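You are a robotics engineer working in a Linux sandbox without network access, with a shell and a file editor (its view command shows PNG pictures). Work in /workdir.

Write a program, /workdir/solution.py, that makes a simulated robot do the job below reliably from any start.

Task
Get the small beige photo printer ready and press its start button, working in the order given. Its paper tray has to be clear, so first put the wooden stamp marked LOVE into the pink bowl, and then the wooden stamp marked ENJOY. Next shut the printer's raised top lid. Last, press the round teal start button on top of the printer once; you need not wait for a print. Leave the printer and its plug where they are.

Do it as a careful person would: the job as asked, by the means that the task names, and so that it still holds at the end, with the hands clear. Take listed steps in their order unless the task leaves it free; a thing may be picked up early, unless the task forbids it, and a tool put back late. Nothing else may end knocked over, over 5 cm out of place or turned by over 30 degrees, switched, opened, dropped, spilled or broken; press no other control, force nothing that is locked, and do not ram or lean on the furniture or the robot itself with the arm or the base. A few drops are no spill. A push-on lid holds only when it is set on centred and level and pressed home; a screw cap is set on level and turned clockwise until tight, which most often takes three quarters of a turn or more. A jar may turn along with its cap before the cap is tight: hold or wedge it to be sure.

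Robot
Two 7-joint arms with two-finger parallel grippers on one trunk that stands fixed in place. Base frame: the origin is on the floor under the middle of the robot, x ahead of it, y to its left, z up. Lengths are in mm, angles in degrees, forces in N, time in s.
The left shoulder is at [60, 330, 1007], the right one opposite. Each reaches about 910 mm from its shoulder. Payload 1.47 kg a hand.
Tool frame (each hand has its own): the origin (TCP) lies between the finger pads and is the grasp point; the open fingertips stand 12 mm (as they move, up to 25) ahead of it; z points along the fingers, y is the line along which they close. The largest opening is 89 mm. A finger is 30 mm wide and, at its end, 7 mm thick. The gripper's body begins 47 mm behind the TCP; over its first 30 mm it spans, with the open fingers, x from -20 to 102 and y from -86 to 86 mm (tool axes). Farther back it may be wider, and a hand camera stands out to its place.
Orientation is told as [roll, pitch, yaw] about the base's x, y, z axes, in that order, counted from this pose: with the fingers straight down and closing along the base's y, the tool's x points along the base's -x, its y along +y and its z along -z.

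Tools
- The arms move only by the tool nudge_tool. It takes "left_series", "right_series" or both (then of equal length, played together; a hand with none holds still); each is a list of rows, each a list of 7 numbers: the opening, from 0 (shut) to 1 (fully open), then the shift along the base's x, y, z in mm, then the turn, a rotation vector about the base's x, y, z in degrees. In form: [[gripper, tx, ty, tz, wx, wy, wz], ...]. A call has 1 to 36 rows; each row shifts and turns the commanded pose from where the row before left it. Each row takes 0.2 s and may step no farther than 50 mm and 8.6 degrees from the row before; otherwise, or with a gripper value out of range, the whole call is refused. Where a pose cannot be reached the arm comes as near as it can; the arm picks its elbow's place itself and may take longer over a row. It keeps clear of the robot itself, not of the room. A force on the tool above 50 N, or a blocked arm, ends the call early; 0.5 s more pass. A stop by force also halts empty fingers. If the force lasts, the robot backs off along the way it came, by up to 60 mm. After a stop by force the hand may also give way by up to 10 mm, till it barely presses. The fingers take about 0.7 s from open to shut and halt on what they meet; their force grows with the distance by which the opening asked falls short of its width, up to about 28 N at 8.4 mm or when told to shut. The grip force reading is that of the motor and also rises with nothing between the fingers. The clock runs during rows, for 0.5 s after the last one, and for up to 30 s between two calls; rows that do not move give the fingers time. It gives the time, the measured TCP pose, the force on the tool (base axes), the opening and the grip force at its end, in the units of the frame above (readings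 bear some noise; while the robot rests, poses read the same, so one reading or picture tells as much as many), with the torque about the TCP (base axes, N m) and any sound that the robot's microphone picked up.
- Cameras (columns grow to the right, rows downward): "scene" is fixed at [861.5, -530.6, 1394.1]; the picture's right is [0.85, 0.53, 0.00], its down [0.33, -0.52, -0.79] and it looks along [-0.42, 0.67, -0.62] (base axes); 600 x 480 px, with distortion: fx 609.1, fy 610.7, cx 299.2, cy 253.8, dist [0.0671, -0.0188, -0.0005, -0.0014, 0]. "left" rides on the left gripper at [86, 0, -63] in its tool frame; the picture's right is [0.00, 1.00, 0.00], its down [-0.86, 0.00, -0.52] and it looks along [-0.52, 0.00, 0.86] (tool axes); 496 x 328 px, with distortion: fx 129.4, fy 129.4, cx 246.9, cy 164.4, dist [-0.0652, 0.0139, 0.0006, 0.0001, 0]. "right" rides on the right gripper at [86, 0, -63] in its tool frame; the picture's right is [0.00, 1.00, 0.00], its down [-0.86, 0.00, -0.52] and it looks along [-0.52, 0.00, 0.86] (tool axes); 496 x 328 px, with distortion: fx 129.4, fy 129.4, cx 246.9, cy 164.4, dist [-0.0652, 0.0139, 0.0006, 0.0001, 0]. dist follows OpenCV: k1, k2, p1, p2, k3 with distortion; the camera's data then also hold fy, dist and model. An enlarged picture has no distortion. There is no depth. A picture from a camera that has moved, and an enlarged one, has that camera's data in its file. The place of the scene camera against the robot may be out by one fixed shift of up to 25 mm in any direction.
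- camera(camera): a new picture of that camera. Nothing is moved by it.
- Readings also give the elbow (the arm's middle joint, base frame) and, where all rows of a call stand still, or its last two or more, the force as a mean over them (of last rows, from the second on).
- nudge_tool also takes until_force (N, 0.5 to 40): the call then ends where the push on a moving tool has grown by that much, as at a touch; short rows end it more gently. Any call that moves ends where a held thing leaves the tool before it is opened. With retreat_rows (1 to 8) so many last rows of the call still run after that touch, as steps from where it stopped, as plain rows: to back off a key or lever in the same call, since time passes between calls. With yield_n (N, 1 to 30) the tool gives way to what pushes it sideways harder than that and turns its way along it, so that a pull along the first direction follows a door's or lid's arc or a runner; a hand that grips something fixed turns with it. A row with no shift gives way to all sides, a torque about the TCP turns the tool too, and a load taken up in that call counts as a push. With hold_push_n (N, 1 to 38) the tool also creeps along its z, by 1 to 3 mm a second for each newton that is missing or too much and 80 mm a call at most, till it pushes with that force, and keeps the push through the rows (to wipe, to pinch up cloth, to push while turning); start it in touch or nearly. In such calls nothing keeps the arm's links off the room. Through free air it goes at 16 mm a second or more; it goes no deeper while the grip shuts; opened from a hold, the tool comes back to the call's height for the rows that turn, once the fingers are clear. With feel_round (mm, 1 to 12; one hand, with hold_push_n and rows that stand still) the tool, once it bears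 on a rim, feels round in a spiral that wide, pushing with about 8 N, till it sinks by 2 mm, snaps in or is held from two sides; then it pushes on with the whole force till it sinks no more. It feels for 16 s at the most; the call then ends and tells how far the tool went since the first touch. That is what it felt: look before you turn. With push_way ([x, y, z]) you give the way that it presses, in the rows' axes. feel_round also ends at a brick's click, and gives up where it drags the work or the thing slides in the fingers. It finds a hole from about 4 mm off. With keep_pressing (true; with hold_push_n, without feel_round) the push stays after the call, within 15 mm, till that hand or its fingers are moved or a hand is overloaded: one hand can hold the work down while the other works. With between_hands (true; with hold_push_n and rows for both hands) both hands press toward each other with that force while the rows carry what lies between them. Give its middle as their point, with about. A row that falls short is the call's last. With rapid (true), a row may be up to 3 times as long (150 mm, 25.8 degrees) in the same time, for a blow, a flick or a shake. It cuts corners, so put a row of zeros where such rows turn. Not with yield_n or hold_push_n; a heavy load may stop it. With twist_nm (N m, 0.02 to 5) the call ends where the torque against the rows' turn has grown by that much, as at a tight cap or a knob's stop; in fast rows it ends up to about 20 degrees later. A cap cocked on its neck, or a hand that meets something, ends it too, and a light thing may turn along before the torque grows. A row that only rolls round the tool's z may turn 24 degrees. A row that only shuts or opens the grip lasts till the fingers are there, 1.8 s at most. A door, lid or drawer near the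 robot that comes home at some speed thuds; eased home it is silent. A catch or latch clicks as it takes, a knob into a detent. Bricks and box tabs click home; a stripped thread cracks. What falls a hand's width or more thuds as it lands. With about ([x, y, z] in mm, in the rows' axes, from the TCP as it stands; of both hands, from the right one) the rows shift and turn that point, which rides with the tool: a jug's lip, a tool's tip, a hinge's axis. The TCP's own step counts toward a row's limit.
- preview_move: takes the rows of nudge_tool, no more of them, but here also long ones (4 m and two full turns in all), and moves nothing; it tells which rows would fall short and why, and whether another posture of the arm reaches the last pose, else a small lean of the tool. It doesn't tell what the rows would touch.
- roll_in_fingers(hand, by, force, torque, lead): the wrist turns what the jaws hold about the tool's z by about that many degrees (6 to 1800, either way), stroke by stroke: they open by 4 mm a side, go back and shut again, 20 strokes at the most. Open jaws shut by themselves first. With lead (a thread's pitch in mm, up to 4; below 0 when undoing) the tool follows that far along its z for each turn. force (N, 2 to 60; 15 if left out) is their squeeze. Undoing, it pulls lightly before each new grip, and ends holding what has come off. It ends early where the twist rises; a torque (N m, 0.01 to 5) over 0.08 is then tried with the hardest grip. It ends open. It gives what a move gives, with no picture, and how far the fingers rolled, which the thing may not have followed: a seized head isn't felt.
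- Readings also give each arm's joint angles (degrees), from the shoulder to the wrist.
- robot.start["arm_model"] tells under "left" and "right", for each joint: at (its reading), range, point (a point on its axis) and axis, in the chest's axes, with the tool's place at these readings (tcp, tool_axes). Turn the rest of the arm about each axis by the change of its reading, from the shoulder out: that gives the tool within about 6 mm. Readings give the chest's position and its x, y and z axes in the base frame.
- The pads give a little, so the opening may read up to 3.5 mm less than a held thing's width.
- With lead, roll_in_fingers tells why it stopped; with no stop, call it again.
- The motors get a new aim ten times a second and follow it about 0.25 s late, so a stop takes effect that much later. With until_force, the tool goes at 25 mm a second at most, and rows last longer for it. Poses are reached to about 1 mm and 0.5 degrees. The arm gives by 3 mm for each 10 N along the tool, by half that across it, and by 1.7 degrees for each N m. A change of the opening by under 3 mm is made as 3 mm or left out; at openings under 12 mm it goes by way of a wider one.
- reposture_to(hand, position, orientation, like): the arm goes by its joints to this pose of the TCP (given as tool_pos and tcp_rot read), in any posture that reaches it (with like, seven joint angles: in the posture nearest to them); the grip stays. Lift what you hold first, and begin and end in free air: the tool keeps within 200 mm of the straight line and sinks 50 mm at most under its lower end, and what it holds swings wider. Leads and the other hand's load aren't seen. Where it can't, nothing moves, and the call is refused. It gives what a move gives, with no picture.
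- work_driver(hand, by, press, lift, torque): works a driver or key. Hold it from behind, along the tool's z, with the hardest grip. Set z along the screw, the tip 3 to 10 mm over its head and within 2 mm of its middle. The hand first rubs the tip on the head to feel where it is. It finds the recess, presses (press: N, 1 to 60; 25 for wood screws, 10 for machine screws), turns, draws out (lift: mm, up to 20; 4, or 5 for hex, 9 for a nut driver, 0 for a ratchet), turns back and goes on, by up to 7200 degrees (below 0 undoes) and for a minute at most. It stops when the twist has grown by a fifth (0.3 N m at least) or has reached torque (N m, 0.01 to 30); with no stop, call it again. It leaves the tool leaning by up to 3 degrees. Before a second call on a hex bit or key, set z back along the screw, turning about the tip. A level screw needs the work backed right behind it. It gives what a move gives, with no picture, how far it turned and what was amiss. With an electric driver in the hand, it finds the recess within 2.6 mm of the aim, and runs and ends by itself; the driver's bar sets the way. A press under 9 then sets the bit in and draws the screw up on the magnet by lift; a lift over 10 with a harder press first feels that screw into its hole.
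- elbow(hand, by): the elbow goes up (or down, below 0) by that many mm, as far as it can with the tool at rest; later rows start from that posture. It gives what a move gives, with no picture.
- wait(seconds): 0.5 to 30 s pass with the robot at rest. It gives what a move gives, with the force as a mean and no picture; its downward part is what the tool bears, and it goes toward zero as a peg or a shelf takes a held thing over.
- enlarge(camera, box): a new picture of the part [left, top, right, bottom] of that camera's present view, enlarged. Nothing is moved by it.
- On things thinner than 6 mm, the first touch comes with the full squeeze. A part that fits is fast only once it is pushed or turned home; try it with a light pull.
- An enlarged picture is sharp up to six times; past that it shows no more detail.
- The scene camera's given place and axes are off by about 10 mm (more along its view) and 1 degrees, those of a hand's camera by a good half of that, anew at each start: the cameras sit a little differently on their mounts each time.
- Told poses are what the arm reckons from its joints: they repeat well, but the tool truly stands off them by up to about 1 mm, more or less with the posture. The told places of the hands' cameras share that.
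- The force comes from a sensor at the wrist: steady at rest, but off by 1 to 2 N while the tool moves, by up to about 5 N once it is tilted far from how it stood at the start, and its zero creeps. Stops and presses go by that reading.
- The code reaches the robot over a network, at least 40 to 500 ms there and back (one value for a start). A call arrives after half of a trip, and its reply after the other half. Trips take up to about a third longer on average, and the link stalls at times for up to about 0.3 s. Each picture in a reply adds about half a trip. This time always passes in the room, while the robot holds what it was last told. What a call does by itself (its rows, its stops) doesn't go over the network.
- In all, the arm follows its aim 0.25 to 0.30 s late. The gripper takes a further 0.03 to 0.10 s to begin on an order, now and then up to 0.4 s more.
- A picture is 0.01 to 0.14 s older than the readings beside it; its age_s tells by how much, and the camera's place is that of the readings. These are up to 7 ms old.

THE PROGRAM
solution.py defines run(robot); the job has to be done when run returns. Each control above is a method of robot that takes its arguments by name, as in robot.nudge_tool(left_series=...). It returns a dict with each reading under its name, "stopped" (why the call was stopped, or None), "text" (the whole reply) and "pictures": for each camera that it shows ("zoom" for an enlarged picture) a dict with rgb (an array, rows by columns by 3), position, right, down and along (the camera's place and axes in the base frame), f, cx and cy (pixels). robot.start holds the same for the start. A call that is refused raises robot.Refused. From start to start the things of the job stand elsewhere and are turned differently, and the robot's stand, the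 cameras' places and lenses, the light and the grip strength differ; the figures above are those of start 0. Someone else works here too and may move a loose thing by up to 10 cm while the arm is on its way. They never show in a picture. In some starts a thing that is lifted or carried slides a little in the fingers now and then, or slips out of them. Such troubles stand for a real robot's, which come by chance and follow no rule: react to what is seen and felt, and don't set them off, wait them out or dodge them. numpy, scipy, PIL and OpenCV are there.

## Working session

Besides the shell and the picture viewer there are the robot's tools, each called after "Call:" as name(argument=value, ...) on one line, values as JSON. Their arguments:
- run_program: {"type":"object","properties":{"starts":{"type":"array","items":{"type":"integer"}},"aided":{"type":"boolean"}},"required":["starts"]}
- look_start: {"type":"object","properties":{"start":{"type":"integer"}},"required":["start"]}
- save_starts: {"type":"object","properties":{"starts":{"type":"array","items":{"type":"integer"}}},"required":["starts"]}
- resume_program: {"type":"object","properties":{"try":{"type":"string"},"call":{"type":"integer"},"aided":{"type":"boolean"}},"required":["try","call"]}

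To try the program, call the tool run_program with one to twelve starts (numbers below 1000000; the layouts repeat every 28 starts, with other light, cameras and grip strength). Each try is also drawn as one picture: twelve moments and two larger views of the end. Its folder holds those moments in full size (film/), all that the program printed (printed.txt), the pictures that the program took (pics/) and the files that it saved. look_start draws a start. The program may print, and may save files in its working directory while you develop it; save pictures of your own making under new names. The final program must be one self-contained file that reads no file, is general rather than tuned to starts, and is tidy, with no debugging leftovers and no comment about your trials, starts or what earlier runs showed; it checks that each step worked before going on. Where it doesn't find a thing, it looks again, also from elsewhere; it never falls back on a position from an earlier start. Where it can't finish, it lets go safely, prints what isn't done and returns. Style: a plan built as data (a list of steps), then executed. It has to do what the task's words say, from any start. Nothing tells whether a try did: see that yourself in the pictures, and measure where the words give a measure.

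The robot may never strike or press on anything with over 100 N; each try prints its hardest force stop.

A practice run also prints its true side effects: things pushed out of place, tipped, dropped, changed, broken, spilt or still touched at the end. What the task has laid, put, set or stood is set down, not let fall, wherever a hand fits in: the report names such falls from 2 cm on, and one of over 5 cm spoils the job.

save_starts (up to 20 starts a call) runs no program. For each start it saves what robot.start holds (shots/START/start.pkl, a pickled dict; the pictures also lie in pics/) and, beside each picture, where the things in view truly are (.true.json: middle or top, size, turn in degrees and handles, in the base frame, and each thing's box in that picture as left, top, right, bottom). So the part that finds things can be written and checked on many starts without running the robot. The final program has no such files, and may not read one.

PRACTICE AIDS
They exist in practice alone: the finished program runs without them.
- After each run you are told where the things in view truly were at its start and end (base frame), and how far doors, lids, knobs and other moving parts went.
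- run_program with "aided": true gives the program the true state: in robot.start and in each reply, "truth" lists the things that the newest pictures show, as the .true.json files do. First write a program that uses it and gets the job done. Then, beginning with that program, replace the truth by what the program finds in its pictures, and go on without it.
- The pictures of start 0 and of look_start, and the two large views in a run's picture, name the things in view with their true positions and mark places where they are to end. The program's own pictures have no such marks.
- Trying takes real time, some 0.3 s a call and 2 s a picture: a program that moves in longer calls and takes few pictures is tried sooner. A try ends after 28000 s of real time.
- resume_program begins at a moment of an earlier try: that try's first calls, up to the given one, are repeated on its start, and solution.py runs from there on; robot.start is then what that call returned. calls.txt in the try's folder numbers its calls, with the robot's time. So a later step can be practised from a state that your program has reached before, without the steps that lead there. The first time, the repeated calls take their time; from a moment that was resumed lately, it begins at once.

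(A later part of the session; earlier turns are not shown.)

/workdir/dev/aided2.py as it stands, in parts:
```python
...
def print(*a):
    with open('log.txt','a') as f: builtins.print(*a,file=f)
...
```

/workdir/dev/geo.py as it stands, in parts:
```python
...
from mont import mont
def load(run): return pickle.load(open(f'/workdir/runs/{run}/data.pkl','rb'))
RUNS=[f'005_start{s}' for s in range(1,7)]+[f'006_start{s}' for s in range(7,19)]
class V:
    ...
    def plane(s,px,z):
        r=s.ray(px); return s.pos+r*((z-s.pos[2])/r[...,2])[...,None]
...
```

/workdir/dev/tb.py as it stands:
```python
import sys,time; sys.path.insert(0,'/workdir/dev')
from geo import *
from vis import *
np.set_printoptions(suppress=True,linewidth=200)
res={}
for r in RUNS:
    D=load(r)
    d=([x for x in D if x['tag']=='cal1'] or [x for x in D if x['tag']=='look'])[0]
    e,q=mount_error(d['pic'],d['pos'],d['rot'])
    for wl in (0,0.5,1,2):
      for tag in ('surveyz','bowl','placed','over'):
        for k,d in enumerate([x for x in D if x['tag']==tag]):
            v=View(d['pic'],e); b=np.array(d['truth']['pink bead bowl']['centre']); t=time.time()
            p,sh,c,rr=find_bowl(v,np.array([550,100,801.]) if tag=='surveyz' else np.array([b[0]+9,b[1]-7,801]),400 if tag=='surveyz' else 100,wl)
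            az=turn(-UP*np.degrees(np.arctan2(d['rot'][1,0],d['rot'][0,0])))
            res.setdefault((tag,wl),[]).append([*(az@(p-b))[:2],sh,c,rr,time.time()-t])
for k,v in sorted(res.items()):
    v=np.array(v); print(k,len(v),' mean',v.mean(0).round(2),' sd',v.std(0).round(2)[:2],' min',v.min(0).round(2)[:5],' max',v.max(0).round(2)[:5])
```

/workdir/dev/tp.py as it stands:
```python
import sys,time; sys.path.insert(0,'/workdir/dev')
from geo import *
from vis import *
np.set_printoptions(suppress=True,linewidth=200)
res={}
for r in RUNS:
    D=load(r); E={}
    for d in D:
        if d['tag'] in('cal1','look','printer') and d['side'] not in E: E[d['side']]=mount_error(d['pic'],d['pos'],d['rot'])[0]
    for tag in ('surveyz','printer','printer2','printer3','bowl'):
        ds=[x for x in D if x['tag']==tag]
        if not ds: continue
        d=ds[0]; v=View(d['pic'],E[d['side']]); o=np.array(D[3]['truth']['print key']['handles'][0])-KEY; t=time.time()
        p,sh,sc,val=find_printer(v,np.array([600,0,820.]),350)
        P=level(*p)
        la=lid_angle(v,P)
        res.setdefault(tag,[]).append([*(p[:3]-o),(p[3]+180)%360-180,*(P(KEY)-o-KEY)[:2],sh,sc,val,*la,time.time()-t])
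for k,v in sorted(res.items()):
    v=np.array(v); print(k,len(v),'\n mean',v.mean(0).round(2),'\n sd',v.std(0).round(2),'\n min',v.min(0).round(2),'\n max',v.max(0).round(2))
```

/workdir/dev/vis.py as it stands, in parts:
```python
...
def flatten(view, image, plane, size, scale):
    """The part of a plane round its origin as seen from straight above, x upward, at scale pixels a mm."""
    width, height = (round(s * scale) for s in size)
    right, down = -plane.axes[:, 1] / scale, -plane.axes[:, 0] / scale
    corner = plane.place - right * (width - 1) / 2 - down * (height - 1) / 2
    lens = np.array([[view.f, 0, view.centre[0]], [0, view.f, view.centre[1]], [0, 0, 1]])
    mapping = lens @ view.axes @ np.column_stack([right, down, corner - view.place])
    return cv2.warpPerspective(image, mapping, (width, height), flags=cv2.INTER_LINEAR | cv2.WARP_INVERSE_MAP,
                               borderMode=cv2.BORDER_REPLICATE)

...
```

```bash
cd /workdir/dev; python - <<'E'
import pickle,numpy as np
np.set_printoptions(suppress=True,linewidth=200)
A=[]
for s in range(28):
    d=pickle.load(open(f'/workdir/shots/{s}/start.pkl','rb'))
    A.append([*d['chest position'],*d['left_tool_pos'],*d['left_tcp_rot'],*d['right_tool_pos'],*d['right_tcp_rot'],d['left_joint angles'][6],d['right_joint angles'][6],d['chest axes'][0][1]])
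A=np.array(A); print(A.min(0)); print(A.max(0)); print(d.keys()); print(np.array(d['arm_model']['left']['point']))
E
cat ../runs/006_start9/log.txt | cut -c1-230 | tail -32
```

```text
[  -0.2      -0.2    1006.9     354.2      60.3    1020.7      -0.1      -0.1      -0.1     327.7    -345.2    1019.8      -0.1      -0.1      -0.2    -156.3    -156.9      -0.0002]
[   0.2    0.3 1007.1  454.7  216.2 1126.4    0.2    0.1    0.1  564.9 -127.9 1129.9    0.3    0.1    0.1 -138.5  158.2    0. ]
dict_keys(['stopped', 'text', 't', 'left_tool_pos', 'left_tcp_rot', 'left_ft_force', 'left_torque', 'left_gripper_width', 'left_finger_force', 'left_joint angles', 'left_elbow', 'right_tool_pos', 'right_tcp_rot', 'right_ft_force', 'right_torque', 'right_gripper_width', 'right_finger_force', 'right_joint angles', 'right_elbow', 'chest position', 'chest axes', 'pictures', 'arm_model'])
[[ 60.  330.    0. ]
 [ 60.  330.    0. ]
 [ 40.8 340.1 292.2]
 [ 85.8 313.3 296.1]
 [387.6 133.9 289.9]
 [387.6 133.9 289.9]
 [453.   95.1 192.9]]
RES love stamp u -15.6 v -0.1 z 784.0 tilt 40 [762.0, 805.0]
RES enjoy stamp u 209.3 v -67.9 z 799.0 tilt 0 [785.0, 813.0]
grip t 45.2 [ 586.1 -130.1  819.7] [0.1, 29.9, -175.3] F [-0.3, 0.1, 2.1] T [-0.02, -0.01, 0.01] w 58.5 27.9 q [31.7, 45.3, 19.5, 84.4, -55.6, 44.4, 86.7]
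held [ 2.4 -0.2 25.2]
bowl t 49.5 [490.3  89.4 861.9] [-0.1, 30.1, 139.9] F [-0.1, 0.3, -0.5] T [-0.05, -0.02, -0.05] w 58.5 27.6 q [-46.9, 11.2, 69.8, 146.1, -25.1, 1.5, 4.7]
over t 53.0 [543.1  44.4 855.7] [0.0, -8.3, 139.9] F [0.2, 0.1, -0.4] T [-0.01, 0.02, 0.01] w 58.1 27.7 q [-5.2, 39.7, 47.2, 91.9, -30.2, 70.8, 9.7]
STOP stopped in row 19 (left hand): the force on the tool changed by as much as was asked; the commanded pose now lies on the row's line, as far along as the tool got
touch t 58.0 [543.8  44.5 823.1] [0.0, -8.2, 139.9] F [0.3, 0.3, -0.9] T [-0.04, 0.04, 0.02] w 58.1 27.7 q [-4.2, 42.1, 45.1, 93.4, -32.0, 67.0, 10.6]
    {'name': 'enjoy stamp', 'centre': [542.0, 46.0, 797.0], 'yaw': -130.0, 'tilt': 38, 'foot_top_z': [775.0, 818.0]}
    {'name': 'pink bead bowl', 'centre': [529.0, 57.0, 780.0], 'yaw': 124.0, 'tilt': 0, 'foot_top_z': [760.0, 801.0]}
[]
RES love stamp u -15.6 v -0.1 z 784.0 tilt 40 [762.0, 805.0]
RES enjoy stamp u 17.0 v -0.0 z 793.0 tilt 40 [771.0, 815.0]
look t 70.8 [ 686.6 -141.2  981.2] [0.0, 29.9, -169.9] F [-0.1, 0.0, -1.0] T [0.02, -0.1, -0.01] w 88.8 0.2 q [29.1, 17.0, -12.7, 105.2, -0.3, 28.4, 8.1]
above t 77.1 [ 786.1 -169.6  912.3] [0.1, 30.3, -170.1] F [0.7, -0.2, -0.1] T [0.04, 0.07, 0.02] w 0.0 23.1 q [20.1, 38.7, -9.5, 83.9, 7.8, 27.7, -1.5]
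lid50 t 78.9 [ 777.4 -169.2  906.5] [0.1, 30.3, -170.1] F [0.3, 0.3, -0.7] T [-0.02, -0.03, -0.02] w 0.0 23.3 q [20.6, 37.4, -9.6, 87.0, 7.7, 25.8, -1.3]
[]
lid40 t 80.8 [ 770.5 -169.8  899.2] [0.1, 30.3, -170.1] F [0.2, 0.2, -1.0] T [0.0, -0.07, -0.02] w 0.0 23.1 q [20.9, 36.7, -9.5, 89.6, 7.7, 24.0, -1.3]
[]
lid30 t 82.6 [ 763.8 -169.1  890.7] [0.1, 30.3, -170.1] F [0.4, 0.3, 0.0] T [-0.03, 0.04, -0.02] w 0.0 22.8 q [21.2, 36.2, -9.5, 92.0, 7.7, 22.1, -1.2]
[]
    {'name': 'printer lid', 'centre': [782.0, -130.0, 850.0], 'now': 27.9}
lid20 t 84.9 [ 760.  -169.4  881.4] [0.1, 30.3, -170.1] F [0.7, 0.2, -0.6] T [-0.01, 0.04, -0.01] w 0.0 22.7 q [21.2, 36.3, -9.3, 93.4, 7.8, 20.5, -1.2]
[]
lid10 t 86.8 [ 756.8 -169.   871.1] [0.1, 30.3, -170.1] F [0.6, 0.6, -0.6] T [-0.07, 0.02, -0.05] w 0.0 22.7 q [21.2, 36.7, -9.1, 94.6, 7.9, 19.0, -1.3]
[]
lid-3 t 88.6 [ 756.5 -169.8  861.7] [0.0, 30.5, -170.1] F [-1.9, -0.1, 4.1] T [-0.03, -0.01, -0.03] w 0.0 21.6 q [21.0, 37.5, -8.8, 95.1, 8.1, 17.5, -1.5]
['heard: thud']
    {'name': 'printer lid', 'centre': [777.0, -130.0, 832.0], 'now': -0.0}
    {'name': 'printer lid', 'centre': [777.0, -130.0, 832.0], 'now': -0.0}
key t 99.5 [ 726.1 -192.9  873. ] [0.0, 29.9, -169.9] F [0.5, 0.1, -0.7] T [0.0, 0.01, -0.01] w 0.0 22.8 q [19.2, 30.5, -7.8, 104.3, 8.5, 15.7, -4.1]
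['heard: click']
```

```bash
cd /workdir/dev; python - <<'E'
import pickle,numpy as np
for s in range(28):
    d=pickle.load(open(f'/workdir/shots/{s}/start.pkl','rb'))
    print(s,d['right_tool_pos'],d['right_joint angles'],d['arm_model']['right']['axis'][6][2],d['arm_model']['left']['axis'][6][2],d['left_joint angles'][6])
E
grep -h "^look" ../runs/006_start*/log.txt | cut -c1-200
```

```text
0 [342.7, -188.9, 1126.7] [64.5, -34.4, -25.1, 117.9, -13.9, 93.9, -137.6] -1.0 1.0 -140.9
1 [450.8, -293.8, 1030.3] [66.1, -28.4, -49.8, 122.6, -21.9, 77.5, -155.1] -1.0 1.0 -142.5
2 [360.9, -152.0, 1086.0] [58.7, -27.1, -21.4, 121.2, -9.6, 84.4, -139.6] -1.0 1.0 -154.3
3 [369.9, -127.9, 1093.1] [59.6, -22.7, -21.1, 116.9, -7.8, 84.4, -139.1] -1.0 1.0 -139.1
4 [411.9, -211.3, 1032.4] [79.6, -34.5, -47.7, 125.6, -25.2, 80.2, -137.9] -1.0 1.0 -141.0
5 [333.0, -207.7, 1129.9] [65.4, -38.5, -25.6, 119.3, -15.8, 96.1, -136.9] -1.0 1.0 -142.8
6 [433.5, -161.3, 1019.8] [84.7, -22.9, -51.9, 121.3, -18.6, 74.2, -139.7] -1.0 1.0 -138.5
7 [420.4, -194.4, 1066.6] [81.4, -30.0, -47.1, 118.1, -21.7, 83.8, -139.0] -1.0 1.0 -151.5
8 [465.6, -286.3, 1027.5] [67.7, -24.2, -52.1, 120.5, -19.5, 75.9, -156.9] -1.0 1.0 -150.0
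9 [412.1, -209.7, 1027.2] [79.0, -33.8, -47.7, 126.4, -24.8, 79.0, -138.4] -1.0 1.0 -141.2
10 [388.8, -251.1, 1055.2] [74.0, -42.2, -42.7, 126.8, -27.1, 87.2, -138.9] -1.0 1.0 -138.5
11 [564.9, -321.2, 1025.6] [110.0, -38.3, -86.3, 98.8, -38.3, 85.3, -151.6] -1.0 1.0 -141.1
12 [414.2, -206.7, 1074.6] [79.7, -32.3, -45.5, 118.3, -22.5, 85.9, -139.2] -1.0 1.0 -139.2
13 [364.9, -140.8, 1114.4] [59.1, -24.3, -20.7, 114.5, -8.3, 88.3, -139.7] -1.0 1.0 -143.6
14 [413.5, -207.8, 1026.2] [79.2, -33.2, -47.9, 126.2, -24.5, 78.6, -138.4] -1.0 1.0 -153.0
15 [327.7, -214.3, 1128.6] [65.1, -40.0, -25.4, 120.3, -16.1, 96.8, -136.7] -1.0 1.0 -139.6
16 [420.4, -193.2, 1044.8] [81.8, -30.5, -48.4, 121.5, -22.7, 80.5, -138.4] -1.0 1.0 -143.0
17 [422.2, -189.3, 1062.0] [82.0, -29.2, -47.7, 118.3, -21.4, 82.8, -139.0] -1.0 1.0 -156.3
18 [345.5, -184.9, 1110.5] [63.5, -34.1, -24.9, 120.6, -13.7, 91.0, -137.7] -1.0 1.0 -143.2
19 [364.6, -143.8, 1126.4] [63.5, -25.0, -23.8, 112.4, -9.8, 90.7, -138.4] -1.0 1.0 -139.2
20 [411.0, -213.2, 1071.2] [78.9, -33.7, -45.1, 119.7, -23.3, 85.9, -139.1] -1.0 1.0 -141.4
21 [387.8, -252.8, 1078.2] [73.7, -41.4, -41.1, 123.2, -25.8, 90.3, -139.6] -1.0 1.0 -150.2
22 [446.1, -205.6, 1120.3] [95.0, -31.2, -56.0, 104.2, -25.5, 94.2, -138.6] -1.0 1.0 -148.2
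23 [432.5, -165.5, 1034.1] [82.7, -23.3, -49.8, 119.7, -18.1, 76.5, -140.3] -1.0 1.0 -156.1
24 [415.6, -203.7, 1085.1] [80.2, -31.4, -45.3, 116.1, -21.7, 87.2, -139.5] -1.0 1.0 -141.0
25 [541.0, -345.2, 1033.5] [-100.1, -25.5, 84.1, 104.4, 25.9, 79.5, 158.2] -1.0 1.0 -152.4
26 [393.5, -244.2, 1083.7] [75.9, -40.0, -42.1, 121.1, -25.5, 90.6, -139.0] -1.0 1.0 -153.4
27 [426.4, -321.7, 1053.4] [-64.3, -38.4, 48.4, 122.8, 27.8, 85.5, 154.7] -1.0 1.0 -149.3
look t 76.1 [736.8 -91.3 981.9] [0.0, 29.8, -170.2] F [0.3, 0.0, -0.2] T [-0.05, 0.0, -0.01] w 88.9 0.1 q [27.5, 29.3, -8.8, 86.5, -2.2, 35.1, 12.6]
look t 64.3 [687.1 -39.4 981.2] [0.2, 29.7, -169.7] F [-0.1, -0.7, 0.3] T [0.08, -0.01, 0.05] w 88.8 0.1 q [40.3, 25.0, -16.4, 93.8, -2.9, 33.5, 18.9]
look t 71.1 [736.8 -88.7 981.7] [0.2, 29.9, -169.6] F [0.3, -0.4, 0.6] T [0.03, 0.06, 0.02] w 88.8 0.0 q [31.4, 29.9, -13.5, 86.4, 1.8, 35.0, 9.9]
look t 65.2 [737.  -90.  980.4] [0.2, 30.2, -169.7] F [-0.8, 0.3, 0.2] T [-0.06, -0.1, -0.03] w 88.9 0.0 q [19.3, 29.1, 1.6, 86.8, -10.6, 34.8, 17.3]
look t 61.3 [736.1 -90.6 983.3] [-0.4, 29.9, -170.6] F [-0.3, 0.4, -0.1] T [-0.04, -0.05, -0.03] w 88.8 0.2 q [30.8, 29.4, -12.9, 86.7, 1.4, 35.0, 10.8]
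look t 69.1 [ 736.7 -140.2  982.3] [0.3, 29.7, -169.9] F [0.4, 0.5, 0.4] T [-0.07, 0.05, -0.03] w 88.8 0.1 q [18.7, 25.9, -2.9, 91.4, -3.8, 33.2, 9.0]
look t 71.6 [736.2 -91.3 981.1] [0.1, 29.9, -169.8] F [-0.2, -0.2, -0.2] T [0.02, -0.04, 0.02] w 88.8 0.1 q [31.8, 29.7, -14.2, 86.9, 2.4, 34.8, 9.5]
look t 64.2 [735.8 -40.1 982.3] [-0.1, 29.9, -169.8] F [0.8, -0.1, 0.2] T [0.02, 0.12, 0.02] w 88.9 0.1 q [33.6, 33.6, -11.9, 80.1, -1.4, 37.8, 16.0]
look t 60.2 [685.8 -91.3 981.9] [0.1, 30.2, -169.9] F [-0.2, -0.2, 0.3] T [0.05, -0.08, 0.05] w 88.8 0.0 q [19.7, 19.6, 2.5, 100.7, -13.4, 30.7, 21.5]
look t 71.9 [735.9 -39.9 980.4] [0.0, 29.9, -169.7] F [-0.1, 0.3, 0.1] T [-0.05, 0.0, -0.04] w 88.7 0.0 q [33.8, 33.8, -12.1, 80.2, -1.2, 37.7, 15.9]
look t 63.4 [735.3 -89.4 980.8] [0.2, 30.1, -169.8] F [0.1, 0.0, -0.1] T [0.0, -0.02, 0.02] w 88.8 0.0 q [24.7, 29.0, -5.0, 87.1, -5.5, 34.6, 14.5]
look t 70.8 [ 686.6 -141.2  981.2] [0.0, 29.9, -169.9] F [-0.1, 0.0, -1.0] T [0.02, -0.1, -0.01] w 88.8 0.2 q [29.1, 17.0, -12.7, 105.2, -0.3, 28.4, 8.1]
```

```bash
cd /workdir; cat > solution.py <<'E'
"""Readies the photo printer and starts it: both stamps into the pink bowl, the lid shut, the button pressed.

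Lengths are in mm and angles in degrees. The things are found by fitting models of them to the pictures of
the hand cameras, each of which is first calibrated on its own open fingers.
"""
import cv2
import numpy as np
from scipy.optimize import least_squares
from scipy.spatial.transform import Rotation

UP = np.array([0.0, 0.0, 1.0])


class Trouble(Exception):
    """A step did not work out."""


# ---------------------------------------------------------------------------------------------- geometry

def turn(vector):
    return Rotation.from_rotvec(vector, degrees=True).as_matrix()


def wrapped(angle):
    return (angle + 180) % 360 - 180


def apart(a, b):
    """The distance between two points as seen from above."""
    return np.hypot(a[0] - b[0], a[1] - b[1])


class Pose:
    """A place and three axes (the columns). Calling it takes points from its own frame to the outer one."""

    def __init__(self, place=(0, 0, 0), axes=np.eye(3)):
        self.place, self.axes = np.array(place, float), axes

    def __call__(self, points):
        return np.asarray(points) @ self.axes.T + self.place

    def __matmul__(self, other):
        return Pose(self(other.place), self.axes @ other.axes)

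    def inverse(self):
        return Pose(-self.place @ self.axes, self.axes.T)

    def changed(self, change):
        return self @ Pose(change[:3], turn(change[3:]))

    def raised(self, height):
        return Pose(self.place + height * UP, self.axes)

    @property
    def yaw(self):
        return np.degrees(np.arctan2(-self.axes[0, 1], self.axes[1, 1]))


def level(x, y, z, yaw=0.0):
    return Pose([x, y, z], turn(yaw * UP))


def leaning(lean):
    """The tool with its fingers leaning ahead and its camera in front; at 30 degrees that looks straight down."""
    return Pose(axes=turn([0, -lean, 0]) @ np.diag([1.0, -1.0, -1.0]))


def ring(x, y, z, radius, corners):
    angles = np.linspace(0, 2 * np.pi, corners + 1)
    return np.column_stack([x + radius * np.cos(angles), y + radius * np.sin(angles), np.full(corners + 1, z)])


def rectangle(x_from, x_to, half_width, z):
    return np.array([(x_to, half_width, z), (x_from, half_width, z), (x_from, -half_width, z),
                     (x_to, -half_width, z), (x_to, half_width, z)])


def edges_of(*lines, spacing):
    """Short pieces of the polylines, as pairs of points. Seen from above, the lighter side is on their left."""
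    pieces = []
    for line in np.array(line, float) if False else [np.array(line, float) for line in lines]:
        for a, b in zip(line, line[1:]):
            count = max(1, round(np.linalg.norm(b - a) / spacing))
            pieces += [[a + (b - a) * (i + part) / count for part in (0.4, 0.6)] for i in range(count)]
    return np.array(pieces)


# ------------------------------------------------------------------------------------------------ models

# The gripper, in the tool's frame.
FULL_OPENING = 89.0
FINGER = np.array([(-14.3, 44.35, -24), (-14.3, 44.35, 11.2), (15, 44.35, 11.2), (15, 51.8, 11.2), (15, 51.8, -4.5)])
FINGER_EDGES = edges_of(FINGER, FINGER[::-1] * [1, -1, 1], spacing=1.5)
FINGERTIP = Pose([-15, 0, 25])  # the lowest corner of the shut, leaning fingers
PADS = Pose([0, 0, 20])  # where the pads bear on a stamp

# The printer, from a point on its top between lamp and button, with x toward its back.
PRINTER_HEIGHT, TRAY_HEIGHT = 69.0, 25.0
BUTTON = np.array([0.0, -62.0, 5.0])
HINGE = np.array([90.0, 0.0, 2.0])
BODY = rectangle(-20, 105, 90.3, 0)
TRAY = rectangle(-159.5, -25, 55.5, TRAY_HEIGHT - PRINTER_HEIGHT)
BUTTON_EDGES = edges_of(ring(*BUTTON, 8, 16)[::-1], spacing=5)
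PRINTER_EDGES = np.concatenate([BUTTON_EDGES, edges_of(
    ring(0.5, 60, 0, 2.5, 8)[::-1], TRAY[:4], BODY[[2, 3, 0, 1]], spacing=5)])
LID_EDGES = edges_of(rectangle(-75, -25, 62.5, -1)[:4], spacing=3)  # from the hinge

BOWL_RADIUS, BOWL_HEIGHT = 54.0, 41.0
RIM_EDGES = edges_of(ring(0, 0, 0, BOWL_RADIUS, 72), spacing=5)

# A stamp, from its middle, with x toward the head of its letters and z out of the face that bears them.
STAMP = np.array([34.0, 58.0, 28.0])
STAMP_TOP = Pose(UP * STAMP[2] / 2)
LABEL = STAMP_TOP(np.dstack([*np.mgrid[9.75:-10:-0.5, 21.75:-22:-0.5], np.zeros((40, 88))]))


def letter_o(x, half_width):
    corner = [(0.3, 5.4), (0.8, 4.7), (1, 3.2)]
    side = corner + [(a, -b) for a, b in corner[::-1]]
    return [(x + a * half_width, b) for a, b in side + [(-a, -b) for a, b in side] + side[:1]]


def letter_e(left, right):
    return [(right, -5.3), (left, -5.3), (left, -0.3), (right - 1, -0.3), (left, -0.3), (left, 5.3), (right, 5.3)]


WORDS = {  # the width of the upright strokes, and the strokes as points to the right and downward
    "LOVE": (2.2, [[(-17, -5.4), (-17, 5.3), (-12.2, 5.3)], letter_o(-5.4, 3.6),
                   [(1.8, -5.4), (5.4, 5.4), (9, -5.4)], letter_e(13.2, 17.9)]),
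    "ENJOY": (1.8, [letter_e(-17.4, -13.5), [(-10.4, 5.4), (-10.4, -5.4), (-5.1, 5.4), (-5.1, -5.4)],
                    [(-0.2, -5.4), (-0.2, 3.8), (-1, 5.3), (-2.5, 5.3)], letter_o(6.5, 2.9),
                    [(12.2, -5.4), (15.2, 1.2), (15.2, 5.4), (15.2, 1.2), (18.1, -5.4)]]),
}


def lettering(word, scale, blur):
    """A picture of the word, 44 by 20 mm, at scale pixels a mm."""
    width, strokes = WORDS[word]
    stretch = np.array([10, 10 * width / 1.2])  # drawn tall and then squeezed, which thins the level strokes
    canvas = np.ones((round(20 * stretch[1]), 440), np.float32)
    for stroke in strokes:
        points = (np.array(stroke) + [22, 10]) * stretch - 0.5
        cv2.polylines(canvas, [np.round(points).astype(np.int32)], False, 0, round(10 * width))
    canvas = cv2.GaussianBlur(canvas, (0, 0), blur * stretch[0], sigmaY=blur * stretch[1])
    return cv2.resize(canvas, (44 * scale, 20 * scale), interpolation=cv2.INTER_AREA)


# ------------------------------------------------------------------------------------------------ vision

def sample(image, pixels):
    grid = pixels.reshape(-1, pixels.shape[-2], 2).astype(np.float32)
    return cv2.remap(image, grid, None, cv2.INTER_LINEAR, borderMode=cv2.BORDER_REPLICATE).reshape(pixels.shape[:-1])


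def blurred(image, sigma):
    return cv2.GaussianBlur(image, (0, 0), sigma)


class Lens:
    """The camera of an undistorted picture, corrected by how it sits on its mount (a shift and a turn)."""

    def __init__(self, picture, mount):
        u, _, vt = np.linalg.svd([picture["right"], picture["down"], picture["along"]])
        self.pose = Pose(picture["position"], (u @ vt).T).changed(mount)
        self.f, self.centre = picture["f"], np.array([picture["cx"], picture["cy"]])

    def project(self, points):
        local = self.pose.inverse()(points)
        return local[..., :2] / np.maximum(local[..., 2:], 1) * self.f + self.centre

    def pixel_size(self, point):
        return max(self.pose.inverse()(point)[2], 40) / self.f

    def at_height(self, point, z):
        """Where the line of sight through a point is at the height z."""
        ray = point - self.pose.place
        return self.pose.place + ray * (z - self.pose.place[2]) / ray[2]

    def edges(self, pieces):
        """The pixels of pieces of edge, and their normals toward the lighter side."""
        ends = self.project(pieces)
        along = ends[..., 1, :] - ends[..., 0, :]
        return ends.mean(-2), along[..., ::-1] * [1, -1] / (np.linalg.norm(along, axis=-1, keepdims=True) + 1e-9)

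    def contrast(self, image, pieces, gap):
        """From -1 to 1: how clearly the image steps up across the pieces, for each set of them."""
        pixels, normals = self.edges(pieces)
        rise = sample(image, pixels + gap * normals) - sample(image, pixels - gap * normals)
        return np.clip(4 * rise, -1, 1).mean(-1)

    def flatten(self, image, plane, width, height, scale):
        """The part of a plane round its origin as seen from straight above, x upward, at scale pixels a mm."""
        size = round(width * scale), round(height * scale)
        right, down = -plane.axes[:, 1] / scale, -plane.axes[:, 0] / scale
        corner = plane.place - right * (size[0] - 1) / 2 - down * (size[1] - 1) / 2
        lens = np.array([[self.f, 0, self.centre[0]], [0, self.f, self.centre[1]], [0, 0, 1]])
        mapping = lens @ self.pose.axes.T @ np.column_stack([right, down, corner - self.pose.place])
        return cv2.warpPerspective(image, mapping, size, flags=cv2.INTER_LINEAR | cv2.WARP_INVERSE_MAP)


class View(Lens):
    """A picture with its camera. Colours are logarithms, so that their differences don't depend on the light."""

    def __init__(self, picture, mount):
        super().__init__(picture, mount)
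        self.colours = np.log(blurred(picture["rgb"].astype(np.float32), 0.7) + 6)
        self.light = self.colours.mean(2)

    def tint(self, red, green, blue):
        values = self.colours @ np.float32([red, green, blue])
        return values - np.median(values)

    def spots(self, image, near, radius, inner, outer, count):
        """The places, level with near and round it, where the image is most raised in one ring against another."""
        half = round(outer[1] / 2)
        distance = 2 * np.hypot(*np.mgrid[-half:half + 1, -half:half + 1])
        rings = [(low <= distance) & (distance < high) for low, high in (inner, outer)]
        size = 2 * radius + 4 * half + 2
        scores = cv2.matchTemplate(self.flatten(image, Pose(near), size, size, 0.5),
                                   np.float32(rings[0] / rings[0].sum() - rings[1] / rings[1].sum()), cv2.TM_CCORR)
        for _ in range(count):
            _, score, _, (column, row) = cv2.minMaxLoc(scores)
            yield near + np.array([radius - 2 * row, radius - 2 * column, 0]), score
            cv2.circle(scores, (column, row), half, 0, -1)


def fit_edges(image, edges, guess, spread, reaches):
    """Draws a model's edges onto steps in the image, from ever nearer; edges(values) gives pixels and normals.

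    Returns the model's values and the share of its edges that the image bears out."""
    values = guess = np.array(guess, float)
    for reach in reaches:
        pixels, normals = edges(values)
        offsets = np.arange(-reach, reach + 0.1, 0.25)
        line = pixels[:, None] + offsets[:, None] * normals[:, None]
        rise = sample(image, line + normals[:, None]) - sample(image, line - normals[:, None])
        best = np.arange(len(line)), (rise * (1 - 0.4 * (offsets / reach) ** 2)).argmax(1)
        used = (rise[best] > 0.08) & ((pixels > 2) & (pixels < np.array(image.shape[::-1]) - 3)).all(1)

        def gaps(trial):
            return ((edges(trial)[0] - line[best]) * normals).sum(1)[used]

        values = least_squares(lambda trial: np.append(gaps(trial), 2 * (trial - guess) / spread),
                               values, loss="cauchy", f_scale=reach / 3).x
    return values, (np.abs(gaps(values)) < 1.5).sum() / len(used)


def find_mount(picture, tool):
    """How the camera sits on its mount, from where it shows the open fingers; None if it doesn't show them well."""
    view, fingers = View(picture, np.zeros(6)), tool(FINGER_EDGES)
    shifts = np.mgrid[-18:19:1.5, -18:19:1.5, -33:34:3].reshape(3, -1).T
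    scores = view.contrast(view.light, fingers[::2] - (shifts @ view.pose.axes.T)[:, None, None], 4)
    mount, share = fit_edges(view.light, lambda values: Lens(picture, values).edges(fingers),
                             [*shifts[scores.argmax()], 0, 0, 0], [20, 20, 20, 0.5, 0.5, 0.5], (5, 3, 2))
    log("mount", mount, share)
    return mount if share > 0.7 else None


def fit_printer(view, guess):
    values, share = fit_edges(view.colours[..., 0], lambda values: view.edges(level(*values)(PRINTER_EDGES)),
                              [*guess.place, guess.yaw], 20, (12, 6, 3, 2))
    log("printer", values, share)
    return level(*values) if share > 0.45 else None


def find_printer(view, near, radius):
    """The printer, as the teal spot round which its outline fits best."""
    yaws = np.arange(0, 360, 2.0)
    turned = np.array([level(0, 0, 0, yaw)(PRINTER_EDGES[::2] - BUTTON) for yaw in yaws])
    found = []
    for spot, _ in view.spots(np.clip(view.tint(-1, 0.6, 0.4), 0, 0.4), near, radius, (0, 6), (11, 18), 5):
        for z in near[2] + np.arange(-72, 73, 6):
            button = view.at_height(spot, z)
            scores = view.contrast(view.colours[..., 0], turned + button, 4)
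            found.append((scores.max(), level(*button, yaws[scores.argmax()]) @ Pose(-BUTTON)))
    score, printer = max(found, key=lambda pair: pair[0])
    log("find printer", score, printer.place, printer.yaw)
    return printer if score > 0.5 else None


def find_button(view, printer):
    shift, share = fit_edges(view.colours[..., 0], lambda xy: view.edges(printer(BUTTON_EDGES) + [*xy, 0]),
                             [0, 0], 20, (12, 5, 3))
    log("button", shift, share)
    return printer(BUTTON) + [*shift, 0] if share > 0.6 else None


def lid_angle(view, printer):
    angles = np.arange(0.0, 90.0)
    lids = np.array([(printer @ Pose(HINGE, turn([0, angle, 0])))(LID_EDGES) for angle in angles])
    scores = view.contrast(view.colours[..., 2], lids, 2)
    log("lid", angles[scores.argmax()], scores.max())
    return angles[scores.argmax()] if scores.max() > 0.3 else None


def find_bowl(view, near, radius, least_share=0.6):
    """The middle of the bowl's rim, within radius of a point at the rim's height."""
    pink = view.tint(1, -2, 1)
    for spot, score in view.spots(blurred(np.clip(pink, 0, 0.25), 1.5), near, radius, (32, 50), (58, 74), 3):
        pixel = view.pixel_size(spot)
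        middle, share = fit_edges(pink + view.light / 2, lambda xy: view.edges(RIM_EDGES + [*xy, near[2]]),
                                  spot[:2], 20, (8 / pixel, 4 / pixel, 3))
        log("bowl", middle, score, share)
        if score > 0.07 and share > least_share:
            return np.append(middle, near[2])
    return None


def standardised(values):
    values = values.ravel().astype(float) - values.mean()
    return values / (np.linalg.norm(values) + 1e-9)


def read_word(view, word, guesses, radius, pitch=0.3, roll=0.3):
    """The pose of the stamp that bears the word, within radius of one of the guessed poses.

    pitch and roll tell how far it may be tipped from that guess about its long and its short axis."""
    pixel = view.pixel_size((guesses[0] @ STAMP_TOP).place)
    paper = cv2.morphologyEx(view.light, cv2.MORPH_CLOSE, np.ones((2 * round(3 / pixel) + 1,) * 2))
    ink = np.exp(view.light - paper)
    pattern, smooth, found = lettering(word, 1, 0.7), blurred(ink - 1, 0.5 / pixel), []
    for guess in guesses:
        plan = view.flatten(smooth, guess @ STAMP_TOP, 44 + 2 * radius, 20 + 2 * radius, 1)
        plan[::2, ::2] += 0.03  # a faint grain, so that blank parts match nothing
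        _, match, _, (column, row) = cv2.minMaxLoc(cv2.matchTemplate(plan, pattern, cv2.TM_CCOEFF_NORMED))
        found.append((match, guess @ Pose([radius - row, radius - column, 0])))
    rough = max(found, key=lambda pair: pair[0])[1]
    stiffness = (0.03 / np.array([30, 30, 30, roll, pitch, 30])) ** 2
    steps, change = np.diag([0.2, 0.2, 0.6, 0.8, 0.8, 0.5]), np.zeros(6)
    for blur in (1.0, 0.3):
        pattern, smooth = standardised(lettering(word, 2, np.hypot(blur, 0.8 * pixel))), blurred(ink, blur / pixel)

        def misfit(trial):
            return standardised(sample(smooth, view.project(rough.changed(trial)(LABEL)))) - pattern

        for _ in range(8):
            slope = np.array([(misfit(change + step) - misfit(change - step)) / (2 * step.sum()) for step in steps])
            change -= np.linalg.solve(slope @ slope.T + np.diag(stiffness), slope @ misfit(change) + stiffness * change)
    match = 1 - misfit(change) @ misfit(change) / 2
    log("word", word, rough.changed(change).place, rough.changed(change).yaw, change[3:5], match)
    return rough.changed(change) if match > 0.85 else None


def find_clutter(view, harmless):
    """An image that is 1 on and near the outlines of things, except within the harmless outlines."""
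    colours = blurred(view.colours, 1.0)
    steep = np.hypot(cv2.Sobel(colours, -1, 1, 0), cv2.Sobel(colours, -1, 0, 1)).max(2) > 0.4
    clutter = np.float32(steep)
    for points in harmless:
        hull = cv2.convexHull(np.int32(view.project(points)))
        cv2.fillConvexPoly(clutter, hull, 0)
        cv2.polylines(clutter, [hull], True, 0, 12)
    return cv2.dilate(clutter, np.ones((13, 13)))


# ------------------------------------------------------------------------------------------------- hands

WIDE, NEAR, FINGERS = [68, 34, 428, 272], [128, 80, 368, 240], [138, 150, 358, 294]  # parts of a camera's view
STILL = np.zeros(6)


class Hand:
    def __init__(self, robot, side):
        self.robot, self.side, self.reading = robot, side, robot.start
        outward = 1 if side == "left" else -1
        self.shoulder = np.add(robot.start["chest position"], [60, 330 * outward, 0])
        self.rest = level(380, 380 * outward, self.shoulder[2] + 70) @ leaning(30)
        self.aim = self.pose
        self.opening = FULL_OPENING
        self.load = None  # the width of what it holds
        self.mount = None

    def read(self, name):
        return self.reading[f"{self.side}_{name}"]

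    @property
    def pose(self):
        axes = Rotation.from_euler("xyz", self.read("tcp_rot"), degrees=True).as_matrix()
        return Pose(self.read("tool_pos"), axes @ np.diag([-1.0, 1.0, -1.0]))

    def bearing(self, point):
        return np.degrees(np.arctan2(point[1] - self.shoulder[1], point[0] - self.shoulder[0]))

    def reaches(self, *poses):
        """Whether the arm can bring its wrist to where these poses of the tool need it."""
        for pose in poses:
            along = pose.axes[:, 2]
            wrist = pose.place - 247 * along - self.shoulder
            across = wrist - along * (wrist @ along)
            if np.linalg.norm(wrist - 76 * across / np.linalg.norm(across)) > 638:
                return False
        return True

    def play(self, steps, **options):
        """Runs steps (a shift and a turn each). Returns whether they ran to their end."""
        for first in range(0, len(steps), 36):
            part = steps[first:first + 36]
            rows = [[self.opening / FULL_OPENING, *map(float, step)] for step in part]
            self.reading = self.robot.nudge_tool(**{f"{self.side}_series": rows}, **options)
            for step in part:
                self.aim = Pose(self.aim.place + step[:3], turn(step[3:]) @ self.aim.axes)
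            log("  at", self.side, self.reading["t"], self.pose.place, self.pose.place - self.aim.place, self.read("ft_force"), self.read("gripper_width"), self.reading["stopped"], [l for l in self.reading["text"].split("\n") if "heard" in l])
            if self.reading["stopped"]:
                self.aim = self.pose
            if self.load and self.read("gripper_width") < self.load - 5:
                self.load = None
                raise Trouble("the stamp slipped out of the fingers")
            if self.reading["stopped"]:
                return False
        return True

    def steps_to(self, goal, pace):
        shift = goal.place - self.aim.place
        rotation = Rotation.from_matrix(goal.axes @ self.aim.axes.T).as_rotvec(degrees=True)
        count = int(max(np.linalg.norm(shift) / pace, np.linalg.norm(rotation) / 7)) + 1
        return [np.append(shift, rotation) / count] * count

    def move(self, goal, pace=35, **options):
        """Goes straight to the goal through free air, at pace mm a row."""
        if not self.play(self.steps_to(goal, pace) + [STILL], **options):
            raise Trouble(f"the {self.side} hand met something on its way")
        if np.linalg.norm(self.pose.place - goal.place) > 3:
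            self.play([STILL] * 3)
        if np.linalg.norm(self.pose.place - goal.place) > 8:
            self.aim = self.pose
            raise Trouble(f"the {self.side} hand cannot reach its goal")

    def lower(self, depth, force):
        """Goes down slowly by depth at most. Returns whether it touched something."""
        return not self.play(self.steps_to(self.aim.raised(-depth), 2), until_force=force)

    def rise_to(self, z):
        if self.aim.place[2] < z:
            self.move(self.aim.raised(z - self.aim.place[2]), 20)

    def grip(self, opening):
        self.opening, self.load = min(opening, FULL_OPENING), None
        self.play([STILL] * 2)

    def face_ahead(self):
        """Turns the camera to the front, the way that unwinds the last joint, and goes to rest."""
        axis = self.robot.start["arm_model"][self.side]["axis"][6]
        way = -np.sign(self.read("joint angles")[6] * axis[2])
        self.move(level(*self.rest.place, -90 * way) @ leaning(0))
        self.move(self.rest)

    def picture(self, box):
        picture = self.robot.enlarge(camera=self.side, box=box)["pictures"]["zoom"]
        keep(self, picture)
        return picture

    def look(self, box=NEAR):
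        if self.mount is None:
            self.mount = find_mount(self.picture(FINGERS), self.pose)
        if self.mount is None:
            raise Trouble(f"the {self.side} camera does not show the fingers well")
        return View(self.picture(box), self.mount)


# --------------------------------------------------------------------------------------------------- job

VIEWPOINTS = [(500, 50), (560, -180), (560, 280), (640, 50), (450, -350), (450, 450)]
HAND_SHADOW = np.array([(x, y, 35) for x in range(-30, 141, 10) for y in range(-90, 91, 10) if x < 40 or abs(y) < 50])
# The bowl is too small for both stamps to lie flat: the first leans on its near wall, the second on the first.
# For each: the pads' place on it (ahead, up), its offset from the bowl's middle, its pitch, its height over the rim.
BERTHS = [((5, 5), -15, 40, -17), ((-3, 3), 18, 38, -4)]


class Job:
    def __init__(self, robot):
        self.hands = [Hand(robot, "left"), Hand(robot, "right")]
        self.hand = self.hands[0]
        self.table = self.hand.shoulder[2] - 250  # a first guess, until the printer shows the true height
        self.printer = self.bowl = self.clutter = self.picked_from = None
        self.stamps = {}  # where each stamp was last seen
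        self.in_bowl = []
        self.pressed = False

    # Going about

    def use(self, hand):
        if hand is not self.hand:
            self.withdraw()
            self.hand = hand

    def withdraw(self):
        self.hand.rise_to(self.table + 190)
        self.hand.grip(FULL_OPENING)
        self.hand.move(self.hand.rest)

    def let_go(self):
        """Puts back whatever the hand holds and lifts the hand clear."""
        hand = self.hand
        try:
            if hand.load:
                hand.rise_to(self.picked_from.place[2] + 35)
                hand.move(self.picked_from.raised(35))
        except Trouble:
            pass
        try:
            if hand.load:
                hand.lower(100, 2)
                hand.grip(hand.load + 10)
        except Trouble:
            pass
        hand.play(hand.steps_to(hand.aim.raised(max(0, self.table + 190 - hand.aim.place[2])), 15))
        hand.grip(FULL_OPENING)

    def look_down(self, point, height, box=NEAR):
        """A view from about straight above a point, with the camera at a height over the table."""
        for hand in sorted(self.hands, key=lambda hand: hand is not self.hand):
            pose = level(*point[:2], self.table + height) @ Pose([-43, 0, -98]) @ leaning(30)
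            if hand.reaches(pose):
                self.use(hand)
                hand.rise_to(min(pose.place[2], self.table + 150))
                hand.opening = FULL_OPENING
                hand.move(pose)
                return hand.look(box)
        raise Trouble("neither hand gets there to look")

    def search(self, name, find, first=()):
        """Looks from one place after another till find(view, point under the camera) gives something."""
        for point in [*first, *VIEWPOINTS]:
            try:
                found = find(self.look_down(point, 330, WIDE), point)
            except Trouble:
                continue
            if found is not None:
                return found
        raise Trouble(f"the {name} is not to be seen")

    # Finding things

    def get_ready(self):
        for hand in self.hands:
            if hand.aim.axes[0, 0] < 0.5:
                hand.face_ahead()

    def find_the_printer(self):
        def find(view, point):
            self.bowl = self.bowl if self.bowl is not None else find_bowl(view, np.append(point, self.table + BOWL_HEIGHT), 400, 0.3)
            rough = find_printer(view, np.append(point, self.table + PRINTER_HEIGHT), 400)
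            return rough and fit_printer(self.look_down(rough([-70, 0, 0]), 290), rough)

        self.printer = self.search("printer", find)
        self.table = self.printer.place[2] - PRINTER_HEIGHT

    def find_the_bowl(self):
        def find(view, point):
            bowl = find_bowl(view, np.append(point[:2], self.table + BOWL_HEIGHT), 350)
            if bowl is not None and apart(bowl, point) > 60:
                view = self.look_down(bowl, 330, WIDE)
                bowl = find_bowl(view, bowl, 120)
            if bowl is not None:
                tray = self.printer(np.vstack([TRAY, TRAY + UP * STAMP[2], TRAY - UP * TRAY_HEIGHT]))
                self.clutter = view, find_clutter(view, [tray, ring(*bowl, BOWL_RADIUS, 24)])
            return bowl

        self.bowl = self.search("pink bowl", find, [] if self.bowl is None else [self.bowl])

    def read_lying(self, view, word, point, radius):
        heights = [self.table + STAMP[2] / 2 + support for support in (TRAY_HEIGHT, 0)]
        for z in heights:
            stamp = read_word(view, word, [level(*point[:2], z, yaw) for yaw in range(0, 360, 6)], radius)
            if stamp:
                return stamp
        return None

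    def find_stamp(self, word):
        places = [self.printer([-95, 0, 0]), self.bowl]
        if word in self.stamps:
            places.insert(0, self.stamps[word].place)
        for point in places + VIEWPOINTS:
            stamp = self.read_lying(self.look_down(point, 270), word, point, 170)
            if stamp:
                self.stamps[word] = stamp
                return stamp
        raise Trouble(f"the stamp {word} is not to be seen")

    # The stamps

    def berth_poses(self, hand, berth, held):
        """The ways to put a held stamp into its berth, best first, as poses of it over the bowl."""
        _, offset, pitch, _ = berth
        view, clutter = self.clutter
        handy = hand.bearing(self.bowl) - 10

        def cost(yaw):
            shadow = level(*self.bowl, yaw)(HAND_SHADOW)
            over_printer = (np.abs(self.printer.inverse()(shadow)[:, :2] - [42, 0]) < [75, 102]).all(1)
            return np.maximum(sample(clutter, view.project(shadow)), over_printer).mean() + abs(yaw - handy) / 3000

        if self.in_bowl:
            yaws = [self.berth_yaw]
        else:
            yaws = sorted(handy + np.arange(-70, 81, 10), key=cost)
        poses = [level(*self.bowl, yaw) @ Pose([offset, 0, 29], turn([0, pitch, 0])) for yaw in yaws]
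        return [pose for pose in poses if hand.reaches(pose @ held.inverse())]

    def choose_grasp(self, stamp, berth):
        """A hand that reaches both stamp and bowl, the stamp's pose as that hand faces it, and the grasp on it."""
        ahead, up = berth[0]
        for lean in (30, 40, 50):
            grasp = Pose([ahead, 0, up]) @ leaning(lean) @ PADS.inverse()
            for hand in sorted(self.hands, key=lambda hand: hand is not self.hand):
                for half_turn in (0, 180):
                    block = stamp @ level(0, 0, 0, half_turn)
                    if (abs(wrapped(block.yaw - hand.bearing(block.place) / 2)) <= 90
                            and hand.reaches((block @ grasp).raised(40))
                            and self.berth_poses(hand, berth, grasp.inverse())):
                        return hand, block, grasp
        raise Trouble("neither hand reaches both the stamp and the bowl")

    def pick(self, word, berth):
        """Grasps the stamp by its ends and lifts it. Returns its pose in the tool, and that of its word."""
        stamp = self.find_stamp(word)
        for _ in range(6):
            hand, block, grasp = self.choose_grasp(stamp, berth)
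            self.use(hand)
            hand.rise_to((block @ grasp).place[2] + 40)
            hand.opening = STAMP[1] + 22
            hand.move((block @ grasp).raised(40))
            stamp = self.read_lying(hand.look(), word, stamp.place, 110)
            if stamp is None:
                raise Trouble(f"the stamp {word} is gone from where it was")
            self.stamps[word] = stamp
            if apart(stamp.place, block.place) > 15:
                continue
            chosen, block, grasp = self.choose_grasp(stamp, berth)
            if chosen is not hand:
                continue
            hand.move((block @ grasp).raised(32))
            hand.move(block @ grasp, 5, until_force=5)
            seen = read_word(hand.look(), word, [stamp], 12)
            if seen and apart(seen.place, stamp.place) < 3 and abs(wrapped(seen.yaw - stamp.yaw)) < 5:
                break
        else:
            raise Trouble(f"the stamp {word} does not keep still")
        hand.grip(0)
        width = hand.read("gripper_width")
        if abs(width - STAMP[1]) > 4:
            hand.grip(STAMP[1] + 22)
            raise Trouble(f"the fingers did not close on the ends of the stamp {word}")
        hand.load, self.picked_from = width, hand.aim
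        facing = stamp.inverse() @ block
        held = hand.pose.inverse() @ seen @ facing
        hand.move(hand.aim.raised(max(12, self.bowl[2] + 7 - (seen.place[2] - STAMP[2] / 2))), 12)
        return held, facing

    def still_held(self, view, word, held, facing):
        """The stamp's pose in the tool as it is now, since it may slide between the pads."""
        tool = self.hand.pose
        seen = read_word(view, word, [tool @ held @ facing.inverse()], 14, pitch=4)
        if seen is None:
            return held
        now = tool.inverse() @ seen @ facing
        log("held", now.place, now.place - held.place)
        return now

    def set_down(self, word, berth, held, facing):
        hand, height = self.hand, self.hand.aim.place[2]
        for _ in range(4):
            poses = self.berth_poses(hand, berth, held)
            if not poses:
                raise Trouble("the bowl is out of reach")
            yaw = poses[0].yaw
            upright = level(*self.bowl[:2], height, yaw) @ Pose([-50, 0, 0], held.axes.T)
            hand.move(upright)
            view = hand.look()
            bowl = find_bowl(view, self.bowl, 130, 0.4)
            if bowl is None:
                raise Trouble("the bowl is gone from where it was")
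            moved, self.bowl = apart(bowl, self.bowl), bowl
            if moved > 12:
                continue
            _, offset, pitch, _ = berth
            over = level(*self.bowl, yaw) @ Pose([offset, 0, 29], turn([0, pitch, 0]))
            held = self.still_held(view, word, held, facing)
            hand.move(over @ held.inverse(), 15)
            view = hand.look()
            bowl = find_bowl(view, self.bowl, 30, 0.2)
            if bowl is not None and apart(bowl, self.bowl) < 14:
                break
        else:
            raise Trouble("the bowl does not keep still")
        held = self.still_held(view, word, held, facing)
        hand.move(over @ held.inverse(), 15)
        hand.lower(60, 1.5)
        if (hand.pose @ held).place[2] > self.bowl[2] + berth[3] + 6:
            hand.lower(40, 2.5)
        log("rest", (hand.pose @ held).place[2] - self.bowl[2])
        self.berth_yaw = yaw
        hand.grip(hand.load + 6)
        hand.move(hand.aim.raised(45), 15)

    def lies_in_bowl(self, word):
        view = self.look_down(self.bowl, 220)
        bowl = find_bowl(view, self.bowl, 110)
        if bowl is None:
            raise Trouble("the bowl is gone from where it was")
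        self.bowl = bowl
        guesses = [level(*bowl - 10 * UP, self.berth_yaw + half_turn) @ Pose(axes=turn([0, pitch, 0]))
                   for half_turn, pitch in ((0, 40), (180, -40))]
        stamp = read_word(view, word, guesses, 35, pitch=15, roll=5)
        return stamp is not None and apart(stamp.place, bowl) < 35 and stamp.place[2] < bowl[2] + 8

    def put_in_bowl(self, word):
        berth = BERTHS[len(self.in_bowl)]
        self.set_down(word, berth, *self.pick(word, berth))
        if not self.lies_in_bowl(word):
            raise Trouble(f"the stamp {word} does not lie in the bowl")
        self.in_bowl.append(word)

    # The printer

    def fingertip_at(self, points):
        """A hand that reaches all the points with its fingertip, and the poses in which it does."""
        for lean, aside in ((30, 0), (30, 15), (38, 15), (45, 25)):
            for hand in sorted(self.hands, key=lambda hand: apart(hand.shoulder, points[0])):
                yaw = self.printer.yaw + np.clip(wrapped(hand.bearing(points[0]) - self.printer.yaw), -aside, aside)
                poses = [level(*point, yaw) @ leaning(lean) @ FINGERTIP.inverse() for point in points]
                if hand.reaches(*poses):
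                    return hand, poses
        raise Trouble("neither hand reaches the printer")

    def look_at_printer(self):
        view = self.look_down(self.printer([-70, 0, 0]), 280)
        printer = fit_printer(view, self.printer)
        if printer is None:
            self.find_the_printer()
            return self.look_down(self.printer([-70, 0, 0]), 280)
        self.printer = printer
        return view

    def shut_lid(self):
        self.use(self.fingertip_at([self.printer(HINGE)])[0] if False else min(self.hands, key=lambda hand: apart(hand.shoulder, self.printer.place)))
        angle = lid_angle(self.look_at_printer(), self.printer)
        if angle is None:
            raise Trouble("the lid is not to be made out")
        angles = np.concatenate([np.arange(angle + 15, 8, -3), np.arange(8, -4, -0.75)])
        arc = [(self.printer @ Pose(HINGE, turn([0, a, 0])))([-60, -40, 0]) for a in angles]
        hand, poses = self.fingertip_at([arc[0] + 25 * UP, *arc])
        self.use(hand)
        hand.opening = 0
        hand.move(poses[0])
        hand.move(poses[1], 10, until_force=6)
        hand.play([np.append(b.place - a.place, np.zeros(3)) for a, b in zip(poses[1:], poses[2:])], until_force=5)
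        gap = self.printer.inverse()((hand.pose @ FINGERTIP).place)[2] - 4
        log("gap", gap)
        hand.move(hand.aim.raised(40), 15)
        angle = lid_angle(self.look_at_printer(), self.printer)
        if gap > 4 or angle is None or angle > 8:
            raise Trouble("the lid is not shut")

    def press_button(self):
        if self.pressed:
            return
        button = find_button(self.look_down(self.printer(BUTTON), 230), self.printer)
        if button is None:
            self.find_the_printer()
            raise Trouble("the start button is not where it was")
        hand, (above, near) = self.fingertip_at([button + 25 * UP, button + 4 * UP])
        self.use(hand)
        hand.opening = 0
        hand.move(above)
        hand.move(near, 5)
        hand.play([STILL] * 3)
        idle = hand.read("ft_force")[2]
        for _ in range(12):
            hand.play([np.append(-1.2 * UP, np.zeros(3)), STILL, STILL])
            self.pressed = "click" in hand.reading["text"]
            if self.pressed or hand.read("ft_force")[2] - idle > 6:
                break
        hand.move(above, 10)
        if not self.pressed:
            raise Trouble("the start button did not click")


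PLAN = [  # what is to be done, the step that does it, its arguments, and how often it may be tried
    ("turn the cameras to the table", Job.get_ready, (), 2),
    ("find the printer", Job.find_the_printer, (), 2),
    ("find the pink bowl", Job.find_the_bowl, (), 2),
    ("put the stamp LOVE into the bowl", Job.put_in_bowl, ("LOVE",), 5),
    ("put the stamp ENJOY into the bowl", Job.put_in_bowl, ("ENJOY",), 5),
    ("shut the printer's lid", Job.shut_lid, (), 3),
    ("press the start button", Job.press_button, (), 2),
    ("take the hands clear", Job.withdraw, (), 2),
]


def run(robot):
    job = Job(robot)
    try:
        for number, (what, step, arguments, tries) in enumerate(PLAN):
            for _ in range(tries):
                try:
                    log("==", what)
                    step(job, *arguments)
                    break
                except (Trouble, robot.Refused) as trouble:
                    print(f"Trying to {what}: {trouble}.")
                    log("TROUBLE", trouble)
                    job.let_go()
            else:
                print("Not done:", "; ".join(entry[0] for entry in PLAN[number:]))
                return
        print("Done.")
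    finally:
        import pickle
        pickle.dump(KEPT, open("data.pkl", "wb"))


KEPT = []


def keep(hand, picture):
    KEPT.append(dict(pic=picture, pos=hand.pose.place, rot=hand.pose.axes, side=hand.side, mount=hand.mount))
    log("  pic", len(KEPT) - 1)


def log(*a):
    with open("log.txt", "a") as f:
        print(*[np.round(x, 2).tolist() if isinstance(x, (np.ndarray, float)) else x for x in a], file=f)
E
sed -i 's/for line in np.array(line, float) if False else \[np.array(line, float) for line in lines\]:/for line in map(np.array, lines):/; s/self.use(self.fingertip_at(\[self.printer(HINGE)\])\[0\] if False else min(/self.use(min(/' solution.py; python -c "import solution"
```

```text
(no output)
```

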